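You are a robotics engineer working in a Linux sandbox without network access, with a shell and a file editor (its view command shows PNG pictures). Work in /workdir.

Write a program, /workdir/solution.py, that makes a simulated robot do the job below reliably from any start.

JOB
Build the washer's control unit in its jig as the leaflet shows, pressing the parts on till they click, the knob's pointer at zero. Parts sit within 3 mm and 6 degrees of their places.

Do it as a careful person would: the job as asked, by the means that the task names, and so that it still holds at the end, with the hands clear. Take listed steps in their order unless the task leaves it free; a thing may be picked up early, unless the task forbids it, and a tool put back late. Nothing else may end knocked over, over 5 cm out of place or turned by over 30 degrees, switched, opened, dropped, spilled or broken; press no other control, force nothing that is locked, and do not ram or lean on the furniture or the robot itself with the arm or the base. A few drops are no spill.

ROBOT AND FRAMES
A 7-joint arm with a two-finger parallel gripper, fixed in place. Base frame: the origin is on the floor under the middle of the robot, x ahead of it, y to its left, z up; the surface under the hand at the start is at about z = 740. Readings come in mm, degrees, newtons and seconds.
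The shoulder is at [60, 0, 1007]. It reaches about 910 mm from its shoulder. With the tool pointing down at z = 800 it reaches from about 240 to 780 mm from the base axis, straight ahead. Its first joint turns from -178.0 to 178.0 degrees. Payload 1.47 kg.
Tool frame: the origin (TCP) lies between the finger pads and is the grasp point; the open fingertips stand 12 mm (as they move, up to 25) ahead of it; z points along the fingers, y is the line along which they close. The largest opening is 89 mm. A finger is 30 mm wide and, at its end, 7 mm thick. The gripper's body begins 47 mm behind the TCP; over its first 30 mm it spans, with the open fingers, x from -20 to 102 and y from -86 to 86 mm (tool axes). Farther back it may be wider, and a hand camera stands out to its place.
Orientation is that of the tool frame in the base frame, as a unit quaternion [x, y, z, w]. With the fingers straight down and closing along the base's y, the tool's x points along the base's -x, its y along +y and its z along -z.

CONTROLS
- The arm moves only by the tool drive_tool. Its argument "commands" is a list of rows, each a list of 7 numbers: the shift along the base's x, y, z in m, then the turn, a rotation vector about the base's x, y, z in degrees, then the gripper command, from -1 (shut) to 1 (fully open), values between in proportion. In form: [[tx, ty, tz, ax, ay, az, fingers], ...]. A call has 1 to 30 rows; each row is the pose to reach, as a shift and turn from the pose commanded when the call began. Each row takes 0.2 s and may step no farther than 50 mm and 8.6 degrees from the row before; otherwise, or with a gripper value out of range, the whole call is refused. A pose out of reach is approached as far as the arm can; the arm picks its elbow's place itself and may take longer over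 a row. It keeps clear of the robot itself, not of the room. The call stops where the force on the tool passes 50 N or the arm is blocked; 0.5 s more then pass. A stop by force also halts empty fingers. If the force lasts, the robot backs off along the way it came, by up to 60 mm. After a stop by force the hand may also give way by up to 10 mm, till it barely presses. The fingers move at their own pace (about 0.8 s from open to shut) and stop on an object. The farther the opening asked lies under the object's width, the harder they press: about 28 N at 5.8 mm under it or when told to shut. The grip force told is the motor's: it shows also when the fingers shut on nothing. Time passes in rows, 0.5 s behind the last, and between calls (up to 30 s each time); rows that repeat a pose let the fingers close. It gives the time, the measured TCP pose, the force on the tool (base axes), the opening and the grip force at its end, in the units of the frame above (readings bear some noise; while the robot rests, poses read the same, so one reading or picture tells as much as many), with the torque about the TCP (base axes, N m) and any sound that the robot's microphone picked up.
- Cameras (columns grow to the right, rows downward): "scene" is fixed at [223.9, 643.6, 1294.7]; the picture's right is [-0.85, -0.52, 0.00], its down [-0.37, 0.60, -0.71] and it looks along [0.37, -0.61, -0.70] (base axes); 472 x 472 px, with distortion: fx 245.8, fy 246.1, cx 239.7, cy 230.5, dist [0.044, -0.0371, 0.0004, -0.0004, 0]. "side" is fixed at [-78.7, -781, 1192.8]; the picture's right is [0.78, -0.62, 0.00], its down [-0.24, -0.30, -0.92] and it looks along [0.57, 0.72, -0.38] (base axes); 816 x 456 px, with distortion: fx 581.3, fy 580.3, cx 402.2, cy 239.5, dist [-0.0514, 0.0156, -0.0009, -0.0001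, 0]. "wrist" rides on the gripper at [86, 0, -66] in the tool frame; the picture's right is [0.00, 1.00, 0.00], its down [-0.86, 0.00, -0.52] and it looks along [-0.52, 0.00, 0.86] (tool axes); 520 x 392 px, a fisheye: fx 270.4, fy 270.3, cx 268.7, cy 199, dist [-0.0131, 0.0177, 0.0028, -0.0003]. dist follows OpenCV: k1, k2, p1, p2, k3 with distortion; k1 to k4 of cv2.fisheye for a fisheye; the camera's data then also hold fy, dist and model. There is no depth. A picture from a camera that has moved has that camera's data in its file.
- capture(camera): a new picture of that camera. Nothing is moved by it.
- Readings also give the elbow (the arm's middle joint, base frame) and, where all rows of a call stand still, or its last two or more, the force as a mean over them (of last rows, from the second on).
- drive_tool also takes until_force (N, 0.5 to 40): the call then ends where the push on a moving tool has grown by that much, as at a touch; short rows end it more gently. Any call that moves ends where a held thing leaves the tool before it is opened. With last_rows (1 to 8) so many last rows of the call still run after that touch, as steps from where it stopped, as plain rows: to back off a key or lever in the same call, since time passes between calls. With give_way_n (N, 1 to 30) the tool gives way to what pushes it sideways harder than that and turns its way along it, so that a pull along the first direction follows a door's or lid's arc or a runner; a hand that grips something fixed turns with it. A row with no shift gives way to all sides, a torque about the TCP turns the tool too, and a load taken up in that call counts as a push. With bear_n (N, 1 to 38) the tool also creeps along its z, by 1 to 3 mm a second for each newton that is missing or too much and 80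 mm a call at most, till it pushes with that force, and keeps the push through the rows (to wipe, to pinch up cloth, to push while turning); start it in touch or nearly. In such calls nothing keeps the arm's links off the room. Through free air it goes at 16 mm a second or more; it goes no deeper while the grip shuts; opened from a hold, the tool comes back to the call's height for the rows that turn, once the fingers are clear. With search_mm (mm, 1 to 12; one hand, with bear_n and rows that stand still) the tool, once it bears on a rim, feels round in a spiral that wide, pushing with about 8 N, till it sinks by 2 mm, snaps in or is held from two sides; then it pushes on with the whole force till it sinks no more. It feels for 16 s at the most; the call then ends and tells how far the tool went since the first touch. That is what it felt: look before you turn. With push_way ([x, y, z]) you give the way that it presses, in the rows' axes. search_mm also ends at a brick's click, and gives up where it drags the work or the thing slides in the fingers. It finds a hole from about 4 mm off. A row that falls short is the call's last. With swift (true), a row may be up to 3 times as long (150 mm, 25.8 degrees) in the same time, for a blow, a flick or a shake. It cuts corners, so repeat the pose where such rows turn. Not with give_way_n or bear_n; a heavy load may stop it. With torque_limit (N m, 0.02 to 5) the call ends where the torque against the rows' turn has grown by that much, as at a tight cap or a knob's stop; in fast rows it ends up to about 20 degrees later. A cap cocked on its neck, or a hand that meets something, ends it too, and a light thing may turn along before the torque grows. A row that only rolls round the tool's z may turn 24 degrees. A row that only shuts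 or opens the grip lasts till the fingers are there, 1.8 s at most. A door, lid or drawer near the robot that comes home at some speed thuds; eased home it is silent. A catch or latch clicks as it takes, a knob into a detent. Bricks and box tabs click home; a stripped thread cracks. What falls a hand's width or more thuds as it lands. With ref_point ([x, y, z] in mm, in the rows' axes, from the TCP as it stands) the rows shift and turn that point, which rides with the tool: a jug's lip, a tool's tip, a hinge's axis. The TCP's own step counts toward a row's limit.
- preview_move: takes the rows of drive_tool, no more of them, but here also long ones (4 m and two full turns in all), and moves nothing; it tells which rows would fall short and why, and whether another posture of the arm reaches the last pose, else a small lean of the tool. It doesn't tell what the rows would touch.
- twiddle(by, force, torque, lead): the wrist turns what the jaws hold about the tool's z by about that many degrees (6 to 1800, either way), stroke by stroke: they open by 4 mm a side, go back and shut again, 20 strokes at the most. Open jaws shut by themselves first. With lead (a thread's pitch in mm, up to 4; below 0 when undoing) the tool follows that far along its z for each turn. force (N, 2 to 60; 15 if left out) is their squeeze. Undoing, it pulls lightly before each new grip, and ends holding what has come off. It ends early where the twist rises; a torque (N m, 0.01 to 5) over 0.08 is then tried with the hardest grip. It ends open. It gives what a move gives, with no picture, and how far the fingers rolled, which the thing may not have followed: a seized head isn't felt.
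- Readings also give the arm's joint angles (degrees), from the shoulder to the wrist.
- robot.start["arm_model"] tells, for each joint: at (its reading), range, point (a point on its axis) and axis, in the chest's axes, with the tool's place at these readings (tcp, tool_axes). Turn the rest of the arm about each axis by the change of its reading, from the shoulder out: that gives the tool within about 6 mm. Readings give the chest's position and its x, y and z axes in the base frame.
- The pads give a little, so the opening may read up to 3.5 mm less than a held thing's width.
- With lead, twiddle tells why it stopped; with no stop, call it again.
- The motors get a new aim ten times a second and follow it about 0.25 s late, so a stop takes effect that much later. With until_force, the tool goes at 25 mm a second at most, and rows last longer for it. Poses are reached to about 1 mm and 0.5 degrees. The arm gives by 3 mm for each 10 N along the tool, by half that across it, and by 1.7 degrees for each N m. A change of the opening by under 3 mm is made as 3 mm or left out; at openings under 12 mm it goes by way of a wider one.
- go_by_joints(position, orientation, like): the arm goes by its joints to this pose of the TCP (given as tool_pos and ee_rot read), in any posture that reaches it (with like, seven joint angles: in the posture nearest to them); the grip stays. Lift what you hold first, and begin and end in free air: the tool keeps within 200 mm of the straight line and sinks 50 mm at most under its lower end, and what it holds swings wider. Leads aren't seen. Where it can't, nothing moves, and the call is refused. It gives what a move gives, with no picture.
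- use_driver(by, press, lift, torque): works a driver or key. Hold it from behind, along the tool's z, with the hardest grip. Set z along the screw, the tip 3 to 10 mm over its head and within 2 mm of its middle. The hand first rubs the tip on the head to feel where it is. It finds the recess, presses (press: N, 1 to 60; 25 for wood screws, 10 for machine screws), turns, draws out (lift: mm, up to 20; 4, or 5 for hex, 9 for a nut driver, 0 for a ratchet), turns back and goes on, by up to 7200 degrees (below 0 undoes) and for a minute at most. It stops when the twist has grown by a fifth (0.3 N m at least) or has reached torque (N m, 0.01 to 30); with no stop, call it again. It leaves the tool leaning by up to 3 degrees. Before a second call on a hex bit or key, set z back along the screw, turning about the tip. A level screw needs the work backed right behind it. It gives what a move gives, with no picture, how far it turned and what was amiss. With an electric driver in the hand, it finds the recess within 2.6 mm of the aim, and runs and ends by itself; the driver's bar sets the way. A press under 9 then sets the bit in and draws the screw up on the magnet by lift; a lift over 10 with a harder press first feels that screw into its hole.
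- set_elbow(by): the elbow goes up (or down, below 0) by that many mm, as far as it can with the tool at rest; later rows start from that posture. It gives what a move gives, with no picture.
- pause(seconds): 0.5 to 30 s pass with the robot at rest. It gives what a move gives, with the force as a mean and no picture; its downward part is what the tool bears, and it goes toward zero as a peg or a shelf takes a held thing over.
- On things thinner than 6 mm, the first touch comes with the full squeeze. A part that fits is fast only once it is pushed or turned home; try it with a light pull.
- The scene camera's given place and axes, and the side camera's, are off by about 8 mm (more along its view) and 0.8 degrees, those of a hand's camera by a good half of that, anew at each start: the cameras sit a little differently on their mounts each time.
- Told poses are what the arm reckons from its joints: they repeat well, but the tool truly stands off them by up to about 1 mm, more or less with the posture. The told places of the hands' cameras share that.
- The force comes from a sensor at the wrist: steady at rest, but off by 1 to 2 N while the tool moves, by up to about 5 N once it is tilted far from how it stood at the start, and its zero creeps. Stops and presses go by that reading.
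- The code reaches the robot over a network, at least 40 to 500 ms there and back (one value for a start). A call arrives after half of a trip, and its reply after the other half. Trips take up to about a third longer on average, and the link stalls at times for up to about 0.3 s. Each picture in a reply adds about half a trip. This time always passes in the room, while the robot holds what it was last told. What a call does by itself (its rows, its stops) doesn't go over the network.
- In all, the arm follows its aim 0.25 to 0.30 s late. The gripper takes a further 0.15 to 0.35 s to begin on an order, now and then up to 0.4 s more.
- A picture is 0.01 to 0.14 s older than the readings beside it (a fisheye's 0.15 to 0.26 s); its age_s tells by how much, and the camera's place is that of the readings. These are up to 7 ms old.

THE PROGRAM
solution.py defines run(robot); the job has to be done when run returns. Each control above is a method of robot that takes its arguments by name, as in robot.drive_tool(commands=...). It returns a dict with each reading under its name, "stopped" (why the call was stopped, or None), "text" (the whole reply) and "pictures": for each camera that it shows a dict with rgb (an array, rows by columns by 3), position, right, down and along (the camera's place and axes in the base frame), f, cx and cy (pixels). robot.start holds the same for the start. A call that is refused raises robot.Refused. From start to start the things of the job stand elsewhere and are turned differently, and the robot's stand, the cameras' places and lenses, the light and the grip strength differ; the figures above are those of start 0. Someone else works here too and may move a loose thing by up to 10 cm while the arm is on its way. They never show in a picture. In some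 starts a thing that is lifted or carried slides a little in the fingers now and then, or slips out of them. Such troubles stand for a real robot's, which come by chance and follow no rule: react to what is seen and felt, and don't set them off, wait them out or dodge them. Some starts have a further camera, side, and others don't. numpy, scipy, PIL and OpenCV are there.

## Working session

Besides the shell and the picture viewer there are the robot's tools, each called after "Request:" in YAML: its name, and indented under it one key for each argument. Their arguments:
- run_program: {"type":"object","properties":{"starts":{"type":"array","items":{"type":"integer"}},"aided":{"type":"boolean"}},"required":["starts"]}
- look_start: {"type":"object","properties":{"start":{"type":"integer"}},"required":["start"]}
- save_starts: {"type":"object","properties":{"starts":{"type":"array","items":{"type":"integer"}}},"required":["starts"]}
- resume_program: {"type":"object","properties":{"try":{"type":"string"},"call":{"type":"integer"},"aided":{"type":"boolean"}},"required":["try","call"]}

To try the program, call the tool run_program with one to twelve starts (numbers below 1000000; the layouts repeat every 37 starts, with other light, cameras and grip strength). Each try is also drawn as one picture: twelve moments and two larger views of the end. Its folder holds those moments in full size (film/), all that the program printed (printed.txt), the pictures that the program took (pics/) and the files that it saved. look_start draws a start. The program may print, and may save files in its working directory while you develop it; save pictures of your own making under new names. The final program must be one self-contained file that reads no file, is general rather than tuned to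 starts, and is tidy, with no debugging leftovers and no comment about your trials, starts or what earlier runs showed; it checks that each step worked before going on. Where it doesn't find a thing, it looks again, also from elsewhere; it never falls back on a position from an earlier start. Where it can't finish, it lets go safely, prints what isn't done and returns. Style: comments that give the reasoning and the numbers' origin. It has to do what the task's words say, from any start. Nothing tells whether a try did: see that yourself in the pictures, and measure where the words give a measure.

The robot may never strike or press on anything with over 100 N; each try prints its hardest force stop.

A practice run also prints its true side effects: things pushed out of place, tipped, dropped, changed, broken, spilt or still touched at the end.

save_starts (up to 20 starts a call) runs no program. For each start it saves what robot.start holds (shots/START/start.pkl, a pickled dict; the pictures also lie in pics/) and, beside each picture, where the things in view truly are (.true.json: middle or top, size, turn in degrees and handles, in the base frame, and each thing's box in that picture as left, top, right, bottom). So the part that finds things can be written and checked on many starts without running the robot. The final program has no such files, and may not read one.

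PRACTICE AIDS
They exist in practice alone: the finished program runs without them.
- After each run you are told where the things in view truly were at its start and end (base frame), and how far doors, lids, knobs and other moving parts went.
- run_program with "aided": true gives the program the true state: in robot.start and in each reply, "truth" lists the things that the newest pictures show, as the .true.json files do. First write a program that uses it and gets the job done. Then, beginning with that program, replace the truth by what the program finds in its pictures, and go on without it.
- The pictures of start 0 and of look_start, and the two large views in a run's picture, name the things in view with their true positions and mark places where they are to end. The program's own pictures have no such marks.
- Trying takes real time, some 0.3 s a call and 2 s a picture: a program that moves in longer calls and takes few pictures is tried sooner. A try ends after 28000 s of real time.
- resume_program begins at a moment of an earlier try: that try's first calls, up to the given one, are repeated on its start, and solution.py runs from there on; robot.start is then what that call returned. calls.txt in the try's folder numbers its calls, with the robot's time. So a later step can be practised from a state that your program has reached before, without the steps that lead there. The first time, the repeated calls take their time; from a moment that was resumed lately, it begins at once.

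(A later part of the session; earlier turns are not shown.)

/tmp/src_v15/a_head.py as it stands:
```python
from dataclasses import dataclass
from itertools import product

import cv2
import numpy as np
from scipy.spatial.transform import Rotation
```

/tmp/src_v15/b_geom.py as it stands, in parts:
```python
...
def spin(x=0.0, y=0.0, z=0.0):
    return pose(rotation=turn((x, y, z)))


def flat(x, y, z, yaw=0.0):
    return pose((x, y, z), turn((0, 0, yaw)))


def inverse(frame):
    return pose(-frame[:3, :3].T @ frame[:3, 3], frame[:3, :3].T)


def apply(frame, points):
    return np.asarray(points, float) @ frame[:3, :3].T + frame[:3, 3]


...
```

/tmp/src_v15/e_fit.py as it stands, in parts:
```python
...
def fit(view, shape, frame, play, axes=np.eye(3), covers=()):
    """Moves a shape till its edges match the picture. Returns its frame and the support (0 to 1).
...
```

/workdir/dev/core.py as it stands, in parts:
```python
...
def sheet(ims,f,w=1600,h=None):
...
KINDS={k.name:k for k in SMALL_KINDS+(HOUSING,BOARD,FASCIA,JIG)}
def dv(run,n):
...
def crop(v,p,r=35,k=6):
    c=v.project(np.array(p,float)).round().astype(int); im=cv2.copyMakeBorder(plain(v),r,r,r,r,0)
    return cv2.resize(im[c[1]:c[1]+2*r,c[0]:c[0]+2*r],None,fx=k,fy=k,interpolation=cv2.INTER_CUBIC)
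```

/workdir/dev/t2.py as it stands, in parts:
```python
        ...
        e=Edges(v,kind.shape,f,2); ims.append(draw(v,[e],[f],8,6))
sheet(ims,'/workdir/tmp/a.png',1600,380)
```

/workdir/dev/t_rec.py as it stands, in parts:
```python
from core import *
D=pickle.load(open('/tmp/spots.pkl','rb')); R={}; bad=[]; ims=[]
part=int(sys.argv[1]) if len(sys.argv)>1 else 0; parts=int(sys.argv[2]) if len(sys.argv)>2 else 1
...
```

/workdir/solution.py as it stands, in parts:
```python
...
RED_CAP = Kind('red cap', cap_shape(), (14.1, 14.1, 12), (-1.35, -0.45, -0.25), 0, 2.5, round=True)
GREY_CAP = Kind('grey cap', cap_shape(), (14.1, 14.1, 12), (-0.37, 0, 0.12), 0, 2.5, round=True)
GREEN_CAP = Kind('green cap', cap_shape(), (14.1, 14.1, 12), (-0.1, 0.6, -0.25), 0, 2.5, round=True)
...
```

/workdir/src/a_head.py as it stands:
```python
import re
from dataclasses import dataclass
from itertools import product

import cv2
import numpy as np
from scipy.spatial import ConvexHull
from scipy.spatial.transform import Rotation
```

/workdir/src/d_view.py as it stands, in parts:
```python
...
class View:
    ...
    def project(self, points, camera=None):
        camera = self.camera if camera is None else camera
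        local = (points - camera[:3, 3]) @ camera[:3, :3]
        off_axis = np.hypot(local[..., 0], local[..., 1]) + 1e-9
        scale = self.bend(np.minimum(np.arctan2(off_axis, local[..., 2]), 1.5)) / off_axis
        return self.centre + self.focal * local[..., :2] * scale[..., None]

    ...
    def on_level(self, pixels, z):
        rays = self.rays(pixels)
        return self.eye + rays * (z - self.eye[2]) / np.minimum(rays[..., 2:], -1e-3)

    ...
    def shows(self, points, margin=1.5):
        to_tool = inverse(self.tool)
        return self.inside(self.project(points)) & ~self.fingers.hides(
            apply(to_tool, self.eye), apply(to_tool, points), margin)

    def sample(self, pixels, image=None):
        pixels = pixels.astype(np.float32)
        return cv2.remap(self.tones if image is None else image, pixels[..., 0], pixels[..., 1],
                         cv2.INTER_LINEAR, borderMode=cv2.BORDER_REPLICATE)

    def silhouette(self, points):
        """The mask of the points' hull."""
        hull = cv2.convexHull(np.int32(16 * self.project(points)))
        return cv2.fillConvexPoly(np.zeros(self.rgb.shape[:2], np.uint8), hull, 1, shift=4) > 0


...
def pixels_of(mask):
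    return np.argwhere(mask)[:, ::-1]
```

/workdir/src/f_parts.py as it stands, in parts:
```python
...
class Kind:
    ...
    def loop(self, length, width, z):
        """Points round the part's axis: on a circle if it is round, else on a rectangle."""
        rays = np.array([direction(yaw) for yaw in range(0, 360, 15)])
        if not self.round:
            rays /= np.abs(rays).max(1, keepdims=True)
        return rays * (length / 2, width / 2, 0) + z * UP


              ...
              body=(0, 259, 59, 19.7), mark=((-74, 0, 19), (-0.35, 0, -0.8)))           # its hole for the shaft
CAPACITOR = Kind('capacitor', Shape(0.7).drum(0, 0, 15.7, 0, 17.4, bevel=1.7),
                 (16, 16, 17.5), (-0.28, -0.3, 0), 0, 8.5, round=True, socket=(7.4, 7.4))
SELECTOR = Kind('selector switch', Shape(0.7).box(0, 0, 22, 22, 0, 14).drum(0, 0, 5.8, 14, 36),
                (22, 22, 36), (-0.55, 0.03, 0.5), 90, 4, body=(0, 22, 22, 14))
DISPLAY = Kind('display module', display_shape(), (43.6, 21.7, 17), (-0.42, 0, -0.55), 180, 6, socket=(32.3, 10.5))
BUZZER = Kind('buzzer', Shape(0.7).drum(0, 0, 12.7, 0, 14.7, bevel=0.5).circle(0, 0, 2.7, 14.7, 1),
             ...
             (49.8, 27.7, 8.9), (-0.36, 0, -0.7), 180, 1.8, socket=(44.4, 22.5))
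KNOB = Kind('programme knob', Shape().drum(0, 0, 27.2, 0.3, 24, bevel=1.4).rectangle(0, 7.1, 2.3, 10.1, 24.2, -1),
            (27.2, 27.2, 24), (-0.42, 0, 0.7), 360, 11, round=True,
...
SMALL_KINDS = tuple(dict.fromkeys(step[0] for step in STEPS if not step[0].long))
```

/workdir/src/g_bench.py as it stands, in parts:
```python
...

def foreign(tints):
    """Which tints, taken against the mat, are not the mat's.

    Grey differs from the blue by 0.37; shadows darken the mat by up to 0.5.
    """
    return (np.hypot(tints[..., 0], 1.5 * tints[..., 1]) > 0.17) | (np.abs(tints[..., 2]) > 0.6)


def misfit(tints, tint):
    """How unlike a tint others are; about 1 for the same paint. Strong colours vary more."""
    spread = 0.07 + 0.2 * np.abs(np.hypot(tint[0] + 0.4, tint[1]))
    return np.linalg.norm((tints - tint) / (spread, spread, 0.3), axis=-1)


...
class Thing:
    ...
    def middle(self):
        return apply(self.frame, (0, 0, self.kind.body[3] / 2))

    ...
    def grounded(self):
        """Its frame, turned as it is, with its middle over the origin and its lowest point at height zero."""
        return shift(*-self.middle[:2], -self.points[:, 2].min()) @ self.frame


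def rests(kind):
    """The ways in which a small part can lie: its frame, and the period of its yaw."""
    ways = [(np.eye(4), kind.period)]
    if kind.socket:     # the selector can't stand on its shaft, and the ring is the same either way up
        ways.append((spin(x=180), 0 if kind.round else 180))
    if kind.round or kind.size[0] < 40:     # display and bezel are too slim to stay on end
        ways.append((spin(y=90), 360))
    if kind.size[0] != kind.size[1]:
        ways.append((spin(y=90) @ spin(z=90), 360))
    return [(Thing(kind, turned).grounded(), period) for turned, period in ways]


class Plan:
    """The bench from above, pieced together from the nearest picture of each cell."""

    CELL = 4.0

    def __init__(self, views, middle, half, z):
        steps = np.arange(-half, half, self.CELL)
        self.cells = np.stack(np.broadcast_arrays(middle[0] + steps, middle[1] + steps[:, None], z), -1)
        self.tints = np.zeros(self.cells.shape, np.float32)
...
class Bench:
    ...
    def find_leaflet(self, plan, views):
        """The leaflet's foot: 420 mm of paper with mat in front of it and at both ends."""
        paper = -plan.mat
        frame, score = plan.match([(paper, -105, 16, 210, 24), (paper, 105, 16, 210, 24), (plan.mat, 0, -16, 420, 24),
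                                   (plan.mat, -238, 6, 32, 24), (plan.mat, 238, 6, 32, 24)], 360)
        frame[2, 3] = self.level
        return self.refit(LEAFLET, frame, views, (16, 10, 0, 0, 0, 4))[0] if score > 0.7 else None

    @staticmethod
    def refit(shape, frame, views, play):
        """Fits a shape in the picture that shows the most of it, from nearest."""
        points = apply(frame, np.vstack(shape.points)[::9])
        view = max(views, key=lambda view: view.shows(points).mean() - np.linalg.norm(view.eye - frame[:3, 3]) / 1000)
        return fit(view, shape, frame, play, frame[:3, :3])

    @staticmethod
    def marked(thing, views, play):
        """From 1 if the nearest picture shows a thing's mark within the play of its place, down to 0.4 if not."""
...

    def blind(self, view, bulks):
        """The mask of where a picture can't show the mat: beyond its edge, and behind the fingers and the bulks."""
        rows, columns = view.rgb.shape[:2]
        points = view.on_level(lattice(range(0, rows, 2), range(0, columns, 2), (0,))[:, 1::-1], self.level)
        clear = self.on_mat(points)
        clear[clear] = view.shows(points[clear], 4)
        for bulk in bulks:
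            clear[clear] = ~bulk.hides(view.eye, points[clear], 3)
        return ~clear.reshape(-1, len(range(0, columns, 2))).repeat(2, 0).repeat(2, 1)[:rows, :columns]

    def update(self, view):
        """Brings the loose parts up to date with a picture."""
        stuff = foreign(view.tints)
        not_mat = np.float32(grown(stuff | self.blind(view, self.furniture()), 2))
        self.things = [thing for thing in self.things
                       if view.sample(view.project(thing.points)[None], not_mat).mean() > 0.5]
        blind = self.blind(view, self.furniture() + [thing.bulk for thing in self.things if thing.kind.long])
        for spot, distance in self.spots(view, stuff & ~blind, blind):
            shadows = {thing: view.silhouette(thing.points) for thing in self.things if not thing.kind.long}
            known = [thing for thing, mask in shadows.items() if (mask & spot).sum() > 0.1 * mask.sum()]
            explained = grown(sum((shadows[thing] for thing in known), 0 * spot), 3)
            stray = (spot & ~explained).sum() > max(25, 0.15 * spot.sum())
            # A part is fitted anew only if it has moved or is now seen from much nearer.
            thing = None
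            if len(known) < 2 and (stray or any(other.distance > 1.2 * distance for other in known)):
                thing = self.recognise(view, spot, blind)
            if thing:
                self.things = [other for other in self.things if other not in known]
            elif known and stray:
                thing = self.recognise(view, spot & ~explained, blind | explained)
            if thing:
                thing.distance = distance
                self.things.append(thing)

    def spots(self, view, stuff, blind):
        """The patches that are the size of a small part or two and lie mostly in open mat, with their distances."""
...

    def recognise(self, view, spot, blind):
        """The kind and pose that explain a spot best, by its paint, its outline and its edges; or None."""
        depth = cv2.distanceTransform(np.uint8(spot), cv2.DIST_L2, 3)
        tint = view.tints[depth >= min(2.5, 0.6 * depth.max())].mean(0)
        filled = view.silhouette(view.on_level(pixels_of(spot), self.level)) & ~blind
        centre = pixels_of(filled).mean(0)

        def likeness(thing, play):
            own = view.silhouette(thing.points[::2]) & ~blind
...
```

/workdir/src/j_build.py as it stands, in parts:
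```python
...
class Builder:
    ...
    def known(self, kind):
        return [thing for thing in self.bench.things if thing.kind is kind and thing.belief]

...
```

```bash
cd /workdir/dev && cat > t1.py <<'E'
from core import *
D=pickle.load(open('/tmp/spots.pkl','rb')); ims=[]
want=[('015_start4',54,'relay'),('016_start4',36,'relay'),('016_start4',33,'relay'),('016_start8',53,'relay'),('016_start4',49,'display module'),('016_start4',45,'display module'),('016_start5',69,'grey cap'),('016_start5',71,'buzzer'),('016_start4',25,'selector switch'),('016_start4',36,'programme knob'),('016_start4',40,'capacitor'),('016_start4',18,'red cap'),('016_start4',33,'buzzer')]
for run,n,name,tilt,c,yaw,spot,blind,d in D:
    if (run,n,name) in want:
        v=dv(run,n); un=lambda m:np.unpackbits(m)[:392*520].reshape(392,520)>0
        k=KINDS[name]; r=int(270*k.size[0]/d*.8)+10; K=int(130/r)+1
        p=v.project(c).round().astype(int); im=crop(v,c,r,K)
        for m,col in ((un(spot),(0,255,255)),(un(blind),(255,0,255))):
            m=cv2.copyMakeBorder(np.uint8(m),r,r,r,r,0)[p[1]:p[1]+2*r,p[0]:p[0]+2*r]; cs=cv2.findContours(cv2.resize(m,None,fx=K,fy=K,interpolation=0),cv2.RETR_LIST,cv2.CHAIN_APPROX_NONE)[0]; cv2.drawContours(im,cs,-1,col,1)
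        im=cv2.resize(im,(260,260)); cv2.putText(im,f'{run[4:]} {n} t{tilt} d{d:.0f}',(2,12),0,.45,(0,255,0)); ims.append(im)
sheet(ims,'/tmp/a.png',1600)
E
python3 t1.py
```

```text
(no output)
```

View /tmp/a.png

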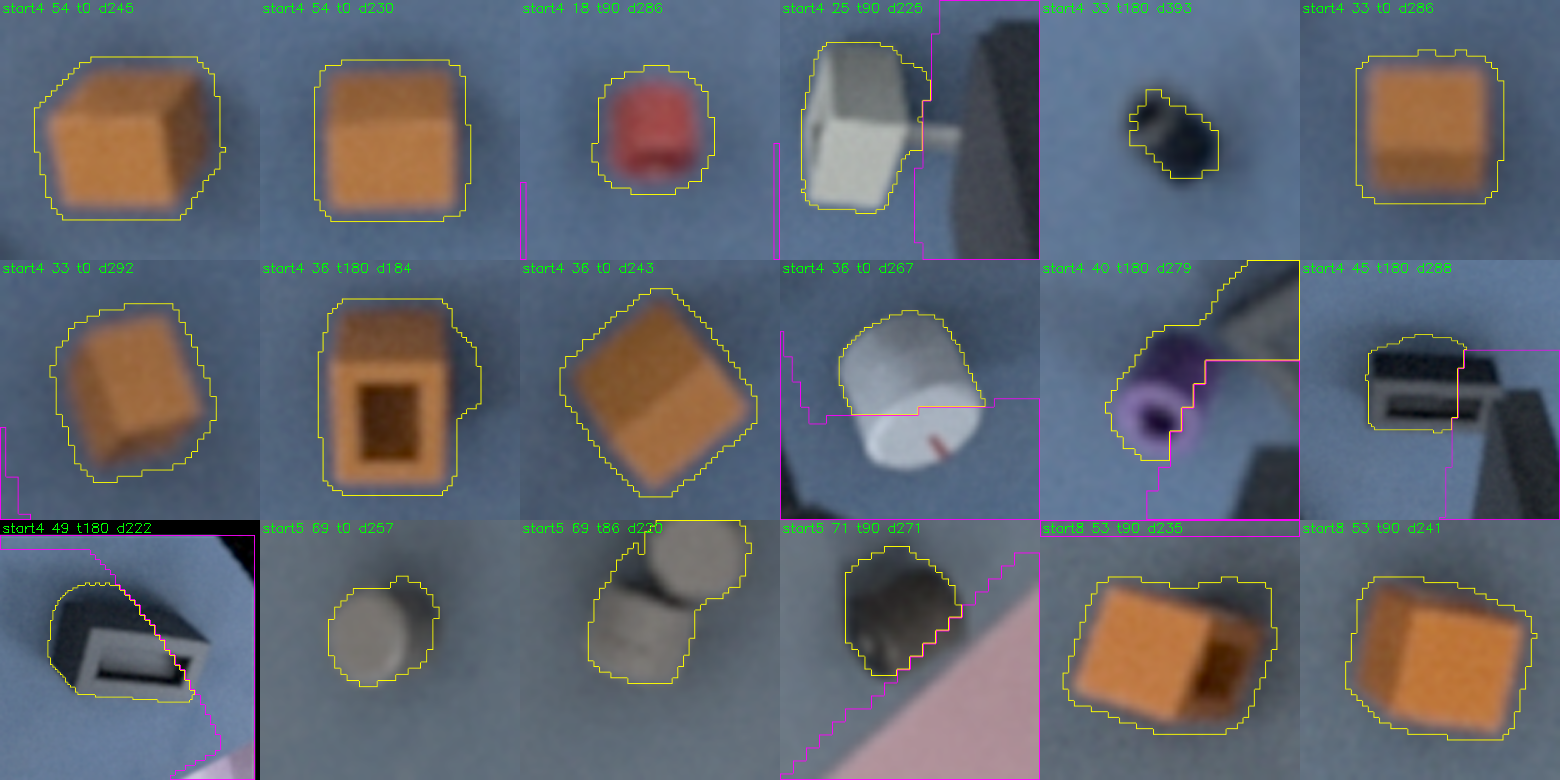

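```bash
cd /workdir && python3 - <<'E'
p='src/g_bench.py'; s=open(p).read()
s=s.replace('''def foreign(tints):
    """Which tints, taken against the mat, are not the mat's.

    Grey differs from the blue by 0.37; shadows darken the mat by up to 0.5.
    """
    return (np.hypot(tints[..., 0], 1.5 * tints[..., 1]) > 0.17) | (np.abs(tints[..., 2]) > 0.6)
''','''def chroma(tints):
    return np.hypot(tints[..., 0], 1.5 * tints[..., 1])


def foreign(tints):
    """Which tints, taken against the mat, are not the mat's.

    Grey differs from the blue by 0.37; shadows darken the mat by up to 0.5.
    """
    return (chroma(tints) > 0.17) | (np.abs(tints[..., 2]) > 0.6)
''')
a=s.index("    @staticmethod\n    def right_end"); b=s.index("    def blind(")
s=s[:a]+s[b:]
s=s.replace("view.shows(points[clear], 4)","view.shows(points[clear], 2.5)")
s=s.replace("    def update(self, view):\n        \"\"\"Brings the loose parts up to date with a picture.\"\"\"","    def update(self, view, others=()):\n        \"\"\"Brings the loose parts up to date with a picture. Others, from other sides, help to tell top from foot.\"\"\"")
s=s.replace("""                thing = self.recognise(view, spot, blind)
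            if thing:
""","""                thing = self.recognise(view, spot, blind, others)
            if thing and (stray or thing.belief > 0.6 * min(known[0].belief, 0.6)):
""")
s=s.replace("""                self.things = [other for other in self.things if other not in known]
            elif known and stray:
                thing = self.recognise(view, spot & ~explained, blind | explained)
            if thing:
""","""                self.things = [other for other in self.things if other not in known]
            else:
                thing = known and stray and self.recognise(view, spot & ~explained, blind | explained, others)
            if thing:
""")
a=s.index("    def recognise(")
s=s[:a]+'''    def recognise(self, view, spot, blind, others=()):
        """The kind and pose that explain a spot best, by its paint, its outline and its edges; or None."""
        depth = cv2.distanceTransform(np.uint8(spot), cv2.DIST_L2, 3)
        tint = view.tints[depth >= min(2.5, 0.6 * depth.max())].mean(0)
        if chroma(tint) > 0.5:
            # The blur spreads a strong colour; the true outline is where it has faded to less than half.
            spot = spot & (chroma(view.tints) > 0.45 * chroma(tint))
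        filled = view.silhouette(view.on_level(pixels_of(spot), self.level)) & ~blind
        centre = centre_of(filled)

        def centre_on_spot(thing):
            height = thing.middle[2]
            thing.frame[:3, 3] += view.on_level(centre, height) - thing.middle
            for _ in range(2):
                own = centre_of(view.silhouette(thing.points[::2]) & ~blind, centre)
                thing.frame[:3, 3] += view.on_level(centre, height) - view.on_level(own, height)
            return thing

        def likeness(thing, play):
            own = view.silhouette(thing.points[::2]) & ~blind
            mark = self.marked(thing, [view], play) if thing.kind.mark and thing.upright else 1
            return np.count_nonzero(own & filled) / np.count_nonzero(own | filled) * mark * thing.belief

        guesses = []
        for kind in SMALL_KINDS:
            paint = np.exp(-0.04 * misfit(tint, kind.tint) ** 2)
            for rest, period, chance in rests(kind) if paint > 0.6 else ():
                turned = [centre_on_spot(Thing(kind, flat(0, 0, self.level, yaw) @ rest, paint * chance))
                          for yaw in range(0, period or 1, 30)]
                guesses += sorted(((likeness(guess, 2), guess, period) for guess in turned), key=itemgetter(0))[-4:]
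        # Fitting takes time, so it is done only for the guesses that cover the spot about as well as the best.
        least = max([0.2] + [0.5 * score for score, _, _ in guesses])
        found = []
        for score, guess, period in guesses:
            if score > least:
                guess.frame, support = fit(view, guess.kind.shape, guess.frame, (3, 3, 0, 0, 0, 16 if period else 0))
                guess.belief = support * likeness(guess, 1) * np.prod([self.right_end(guess, each) for each in (view, *others)])
                found.append(guess)
        return max((guess for guess in found if guess.belief > 0.25), key=lambda guess: guess.belief, default=None)

    @staticmethod
    def right_end(thing, view):
        """How much likelier a pose gets by whether the end that faces the camera shows a socket.

        A socket is darker than its rim by 0.4 to 2 in brightness, the middle of a top by 0.2 at most.
        """
        kind, eye = thing.kind, apply(inverse(thing.frame), view.eye)
        foot = eye[2] < 0
        if not kind.socket or not view.shows(thing.points[::5]).all():
            return 1.0

        def brightness(size):
            points = apply(thing.frame, kind.loop(*size, 0 if foot else kind.size[2]))
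            return view.sample(view.project(points)[None], view.tints)[0, :, 2]

        socket = np.array(kind.socket)
        inside = np.r_[brightness(0.3 * socket), brightness(socket - 2)]
        darker = np.median(brightness((socket + kind.size[:2]) / 2)) - np.percentile(inside, 20)
        facing = np.interp(abs(eye[2]) / np.linalg.norm(eye), (0.15, 0.35), (0, 1))
        return np.interp(darker, (0.2, 0.45), (0.4, 1.5) if foot else (1, 0.4)) ** facing
'''
a=s.index("def rests(kind)"); b=s.index("class Plan")
s=s[:a]+'''def rests(kind):
    """The ways in which a small part can lie: its frame, the period of its yaw, and how likely that is."""
    ways = [(np.eye(4), kind.period, 1.0)]
    if kind.socket:     # the selector can't stand on its shaft, and the ring is the same either way up
        ways.append((spin(x=180), 0 if kind.round else 180, 0.75))
    if kind.round or kind.size[0] < 40:     # display and bezel are too slim to stay on end
        ways.append((spin(y=90), 360, 1.0 if kind is SELECTOR else 0.75))
    if kind.size[0] != kind.size[1]:
        ways.append((spin(y=90) @ spin(z=90), 360, 0.75))
    return [(Thing(kind, turned).grounded(), period, chance) for turned, period, chance in ways]


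'''+s[b:]
open(p,'w').write(s)
p='src/d_view.py'; s=open(p).read()
s+='''

def centre_of(mask, otherwise=None):
    moments = cv2.moments(mask.view(np.uint8), True)
    return np.array([moments['m10'], moments['m01']]) / moments['m00'] if moments['m00'] else otherwise
'''
open(p,'w').write(s)
p='src/a_head.py'; s=open(p).read()
s=s.replace("from itertools import product\n","from itertools import product\nfrom operator import itemgetter\n"); open(p,'w').write(s)
E
cat > dev/rec.sh <<'E'
cd /workdir/dev; OMP_NUM_THREADS=1 python3 t_rec.py 0 2 > /tmp/o0 & OMP_NUM_THREADS=1 python3 t_rec.py 1 2 > /tmp/o1; wait; cat /tmp/o0 /tmp/o1 | sed 's/np.float64//'
E
cd dev; python3 t_data.py '014*' '015*' '016*' >/dev/null; bash rec.sh
```

```text
BAD 016_start1 0 buzzer 0 408 -> ('buzzer', 0, (0.58))
BAD 016_start1 31 red cap 90 470 -> ('red cap', 1, (0.75))
BAD 016_start1 36 relay 180 393 -> ('relay', 1, (0.61))
BAD 016_start4 28 red cap 180 438 -> ('red cap', 0, (0.47))
BAD 016_start4 33 buzzer 180 392 -> None
BAD 016_start4 34 relay 90 273 -> ('relay', 1, (0.45))
BAD 016_start4 35 buzzer 180 398 -> None
BAD 016_start4 36 programme knob 0 271 -> ('programme knob', -1, (0.55))
BAD 016_start4 38 red cap 180 414 -> ('red cap', 0, (0.55))
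BAD 016_start4 40 buzzer 180 484 -> None
BAD 016_start4 42 selector switch 90 348 -> ('selector switch', 1, (0.32))
BAD 016_start4 47 relay 180 219 -> ('relay', 1, (0.54))
BAD 016_start4 47 buzzer 180 365 -> ('buzzer', 0, (0.4))
BAD 016_start4 49 buzzer 180 382 -> None
BAD 016_start4 55 buzzer 180 384 -> None
BAD 016_start5 57 buzzer 90 430 -> ('buzzer', -1, (0.3))
BAD 016_start5 73 grey cap 86 359 -> ('grey cap', 1, (0.46))
BAD 016_start5 74 grey cap 86 240 -> ('grey cap', 1, (0.46))
BAD 016_start5 75 grey cap 86 316 -> ('grey cap', 1, (0.42))
BAD 016_start8 29 relay 90 405 -> ('relay', 1, (0.71))
BAD 016_start8 32 relay 90 357 -> ('relay', 1, (0.57))
BAD 016_start8 33 relay 90 322 -> ('relay', 1, (0.48))
BAD 016_start8 42 relay 90 385 -> ('relay', 1, (0.61))
BAD 016_start8 45 relay 90 364 -> ('relay', 1, (0.59))
BAD 016_start8 54 relay 90 415 -> ('relay', 1, (0.56))
BAD 016_start8 58 relay 90 405 -> ('relay', 1, (0.52))
(bezel, 0, False):0.44/0.64 (bezel, 0, True):0.64/0.68 (bezel, 2, False):0.56/0.59 (buzzer, 0, False):0.66/0.70 (buzzer, 0, True):0.51/0.59 (buzzer, 1, False):0.74/0.74 (buzzer, 1, True):0.40/0.43 (buzzer, 2, False):0.51/0.56 (buzzer, 2, True):0.33/0.00 (cap, 0, False):0.51/0.62 (cap, 0, True):0.53/0.62 (cap, 1, False):0.42/0.21 (cap, 1, True):0.00/0.00 (cap, 2, False):0.79/0.84 (cap, 2, True):0.71/0.72 (capacitor, 0, False):0.48/0.51 (capacitor, 0, True):0.53/0.68 (capacitor, 1, False):0.49/0.49 (capacitor, 2, False):0.64/0.69 (capacitor, 2, True):0.64/0.64 (knob, 0, False):0.50/0.56 (knob, 0, True):0.42/0.53 (module, 0, False):0.59/0.60 (module, 0, True):0.54/0.62 (module, 2, False):0.35/0.62 (relay, 0, False):0.53/0.77 (relay, 0, True):0.54/0.72 (relay, 1, False):0.56/0.65 (relay, 1, True):0.41/0.53 (relay, 2, False):0.77/0.78 (relay, 2, True):0.77/0.39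 (ring, 0, False):0.51/0.56 (ring, 0, True):0.60/0.66 (switch, 1, False):0.29/0.65 (switch, 1, True):0.41/0.68 83.03729844093323
BAD 015_start2 6 capacitor 0 330 -> ('grey cap', 1, (0.5))
BAD 015_start5 3 buzzer 0 461 -> ('buzzer', 0, (0.58))
BAD 015_start6 3 relay 0 495 -> ('relay', 1, (0.59))
BAD 015_start7 9 buzzer 0 477 -> ('buzzer', 0, (0.57))
BAD 016_start4 18 red cap 90 285 -> ('red cap', 1, (0.67))
BAD 016_start4 32 buzzer 180 395 -> None
BAD 016_start4 45 display module 180 287 -> ('display bezel', 1, (0.41))
BAD 016_start4 48 buzzer 180 487 -> None
BAD 016_start4 49 display module 180 221 -> ('display module', 1, (0.35))
BAD 016_start5 42 buzzer 90 365 -> ('buzzer', 1, (0.45))
BAD 016_start5 63 buzzer 90 348 -> ('buzzer', 1, (0.53))
BAD 016_start5 69 grey cap 86 220 -> None
BAD 016_start5 69 buzzer 90 343 -> ('buzzer', -1, (0.32))
BAD 016_start5 71 buzzer 90 270 -> ('buzzer', 1, (0.33))
BAD 016_start5 73 buzzer 90 364 -> ('buzzer', 1, (0.52))
BAD 016_start5 78 grey cap 86 364 -> ('grey cap', 1, (0.38))
BAD 016_start8 26 relay 90 355 -> ('relay', 1, (0.73))
BAD 016_start8 27 relay 90 331 -> ('relay', 1, (0.47))
BAD 016_start8 28 relay 90 223 -> ('relay', 1, (0.63))
BAD 016_start8 33 relay 90 411 -> ('relay', 1, (0.75))
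BAD 016_start8 35 relay 90 402 -> ('relay', 1, (0.58))
BAD 016_start8 36 relay 90 383 -> ('relay', 1, (0.63))
BAD 016_start8 39 relay 90 425 -> ('relay', 1, (0.6))
BAD 016_start8 48 relay 90 441 -> ('relay', 1, (0.63))
(bezel, 0, False):0.56/0.60 (bezel, 0, True):0.61/0.69 (buzzer, 0, False):0.57/0.65 (buzzer, 0, True):0.47/0.53 (buzzer, 1, False):0.29/0.33 (buzzer, 1, True):0.47/0.23 (buzzer, 2, False):0.47/0.55 (buzzer, 2, True):0.44/0.22 (cap, 0, False):0.51/0.64 (cap, 0, True):0.51/0.62 (cap, 1, False):0.00/0.00 (cap, 1, True):0.00/0.00 (cap, 2, False):0.46/0.83 (cap, 2, True):0.84/0.84 (capacitor, 0, False):0.44/0.48 (capacitor, 0, True):0.55/0.55 (capacitor, 2, False):0.51/0.59 (capacitor, 2, True):0.50/0.50 (knob, 0, False):0.57/0.61 (knob, 0, True):0.44/0.55 (knob, 1, False):0.71/0.71 (knob, 2, False):0.56/0.91 (module, 0, False):0.47/0.57 (module, 0, True):0.47/0.52 (module, 2, False):0.57/0.29 (module, 2, True):0.55/0.55 (relay, 0, False):0.58/0.73 (relay, 0, True):0.49/0.73 (relay, 1, False):0.48/0.48 (relay, 1, True):0.45/0.56 (relay, 2, False):0.79/0.93 (relay, 2, True):0.56/0.73 (ring, 0, False):0.50/0.60 (ring, 0, True):0.57/0.64 (switch, 1, False):0.46/0.65 (switch, 1, True):0.43/0.68 84.40102791786194
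```

```bash
cd /workdir && ls -la . src dev && wc -l src/*.py
```

```text
.:
total 132
drwxr-xr-x 10 agent agent  4096 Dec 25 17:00 .
drwxr-xr-x 22 root  root   4096 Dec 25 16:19 ..
drwxr-xr-x  2 agent agent  4096 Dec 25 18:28 __pycache__
drwxr-xr-x  2 agent agent  4096 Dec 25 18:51 dev
drwxr-xr-x  2 agent agent  4096 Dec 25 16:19 pics
drwxr-xr-x 35 agent agent  4096 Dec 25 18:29 runs
drwxr-xr-x 29 agent agent  4096 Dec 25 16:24 shots
-rw-r--r--  1 agent agent 88592 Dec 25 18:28 solution.py
drwxr-xr-x  2 agent agent  4096 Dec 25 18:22 src
drwxr-xr-x  3 agent agent  4096 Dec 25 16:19 start0
drwxr-xr-x  2 agent agent  4096 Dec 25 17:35 tmp

dev:
total 116
drwxr-xr-x  2 agent agent 4096 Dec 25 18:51 .
drwxr-xr-x 10 agent agent 4096 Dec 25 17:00 ..
-rw-r--r--  1 agent agent 3884 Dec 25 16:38 ba.py
-rw-r--r--  1 agent agent  578 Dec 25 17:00 collect.py
-rw-r--r--  1 agent agent 3487 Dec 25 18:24 core.py
-rw-r--r--  1 agent agent 3324 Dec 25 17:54 debug.py
-rw-r--r--  1 agent agent 2605 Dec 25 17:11 dims.py
-rw-r--r--  1 agent agent 1206 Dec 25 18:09 ev.py
-rw-r--r--  1 agent agent 3361 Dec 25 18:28 exp.py
-rw-r--r--  1 agent agent 1145 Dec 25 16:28 kin0.py
-rw-r--r--  1 agent agent 2058 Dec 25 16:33 lib0.py
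-rw-r--r--  1 agent agent 2163 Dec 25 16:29 lib1.py
-rw-r--r--  1 agent agent 1837 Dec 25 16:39 meas.py
-rwxr-xr-x  1 agent agent  177 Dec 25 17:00 mk.sh
-rw-r--r--  1 agent agent  600 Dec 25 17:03 mos.py
-rw-r--r--  1 agent agent  167 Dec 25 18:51 rec.sh
-rw-r--r--  1 agent agent 1997 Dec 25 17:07 seg.py
-rw-r--r--  1 agent agent 1196 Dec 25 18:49 t1.py
-rw-r--r--  1 agent agent 1499 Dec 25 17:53 t2.py
-rw-r--r--  1 agent agent 2354 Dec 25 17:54 t3.py
-rw-r--r--  1 agent agent 1875 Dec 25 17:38 t_bench.py
-rw-r--r--  1 agent agent 1240 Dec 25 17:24 t_cover.py
-rw-r--r--  1 agent agent 1488 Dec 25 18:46 t_data.py
-rw-r--r--  1 agent agent 1480 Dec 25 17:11 t_fit.py
-rw-r--r--  1 agent agent  756 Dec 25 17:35 t_leaf.py
-rw-r--r--  1 agent agent  908 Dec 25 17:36 t_leaf2.py
-rw-r--r--  1 agent agent 1627 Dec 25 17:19 t_plan.py
-rw-r--r--  1 agent agent 1387 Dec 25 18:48 t_rec.py
-rw-r--r--  1 agent agent 1403 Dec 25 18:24 t_stock.py

src:
total 112
drwxr-xr-x  2 agent agent  4096 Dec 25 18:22 .
drwxr-xr-x 10 agent agent  4096 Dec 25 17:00 ..
-rw-r--r--  1 agent agent   220 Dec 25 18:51 a_head.py
-rw-r--r--  1 agent agent  1817 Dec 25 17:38 b_geom.py
-rw-r--r--  1 agent agent  6994 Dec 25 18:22 c_shape.py
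-rw-r--r--  1 agent agent  4561 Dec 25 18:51 d_view.py
-rw-r--r--  1 agent agent  8303 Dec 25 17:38 e_fit.py
-rw-r--r--  1 agent agent  7184 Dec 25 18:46 f_parts.py
-rw-r--r--  1 agent agent 15621 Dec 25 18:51 g_bench.py
-rw-r--r--  1 agent agent  7413 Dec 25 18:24 h_kin.py
-rw-r--r--  1 agent agent 13104 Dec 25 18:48 i_plan.py
-rw-r--r--  1 agent agent 19218 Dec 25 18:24 j_build.py
   10 src/a_head.py
   78 src/b_geom.py
  143 src/c_shape.py
  102 src/d_view.py
  153 src/e_fit.py
  134 src/f_parts.py
  301 src/g_bench.py
  165 src/h_kin.py
  231 src/i_plan.py
  385 src/j_build.py
 1702 total
```

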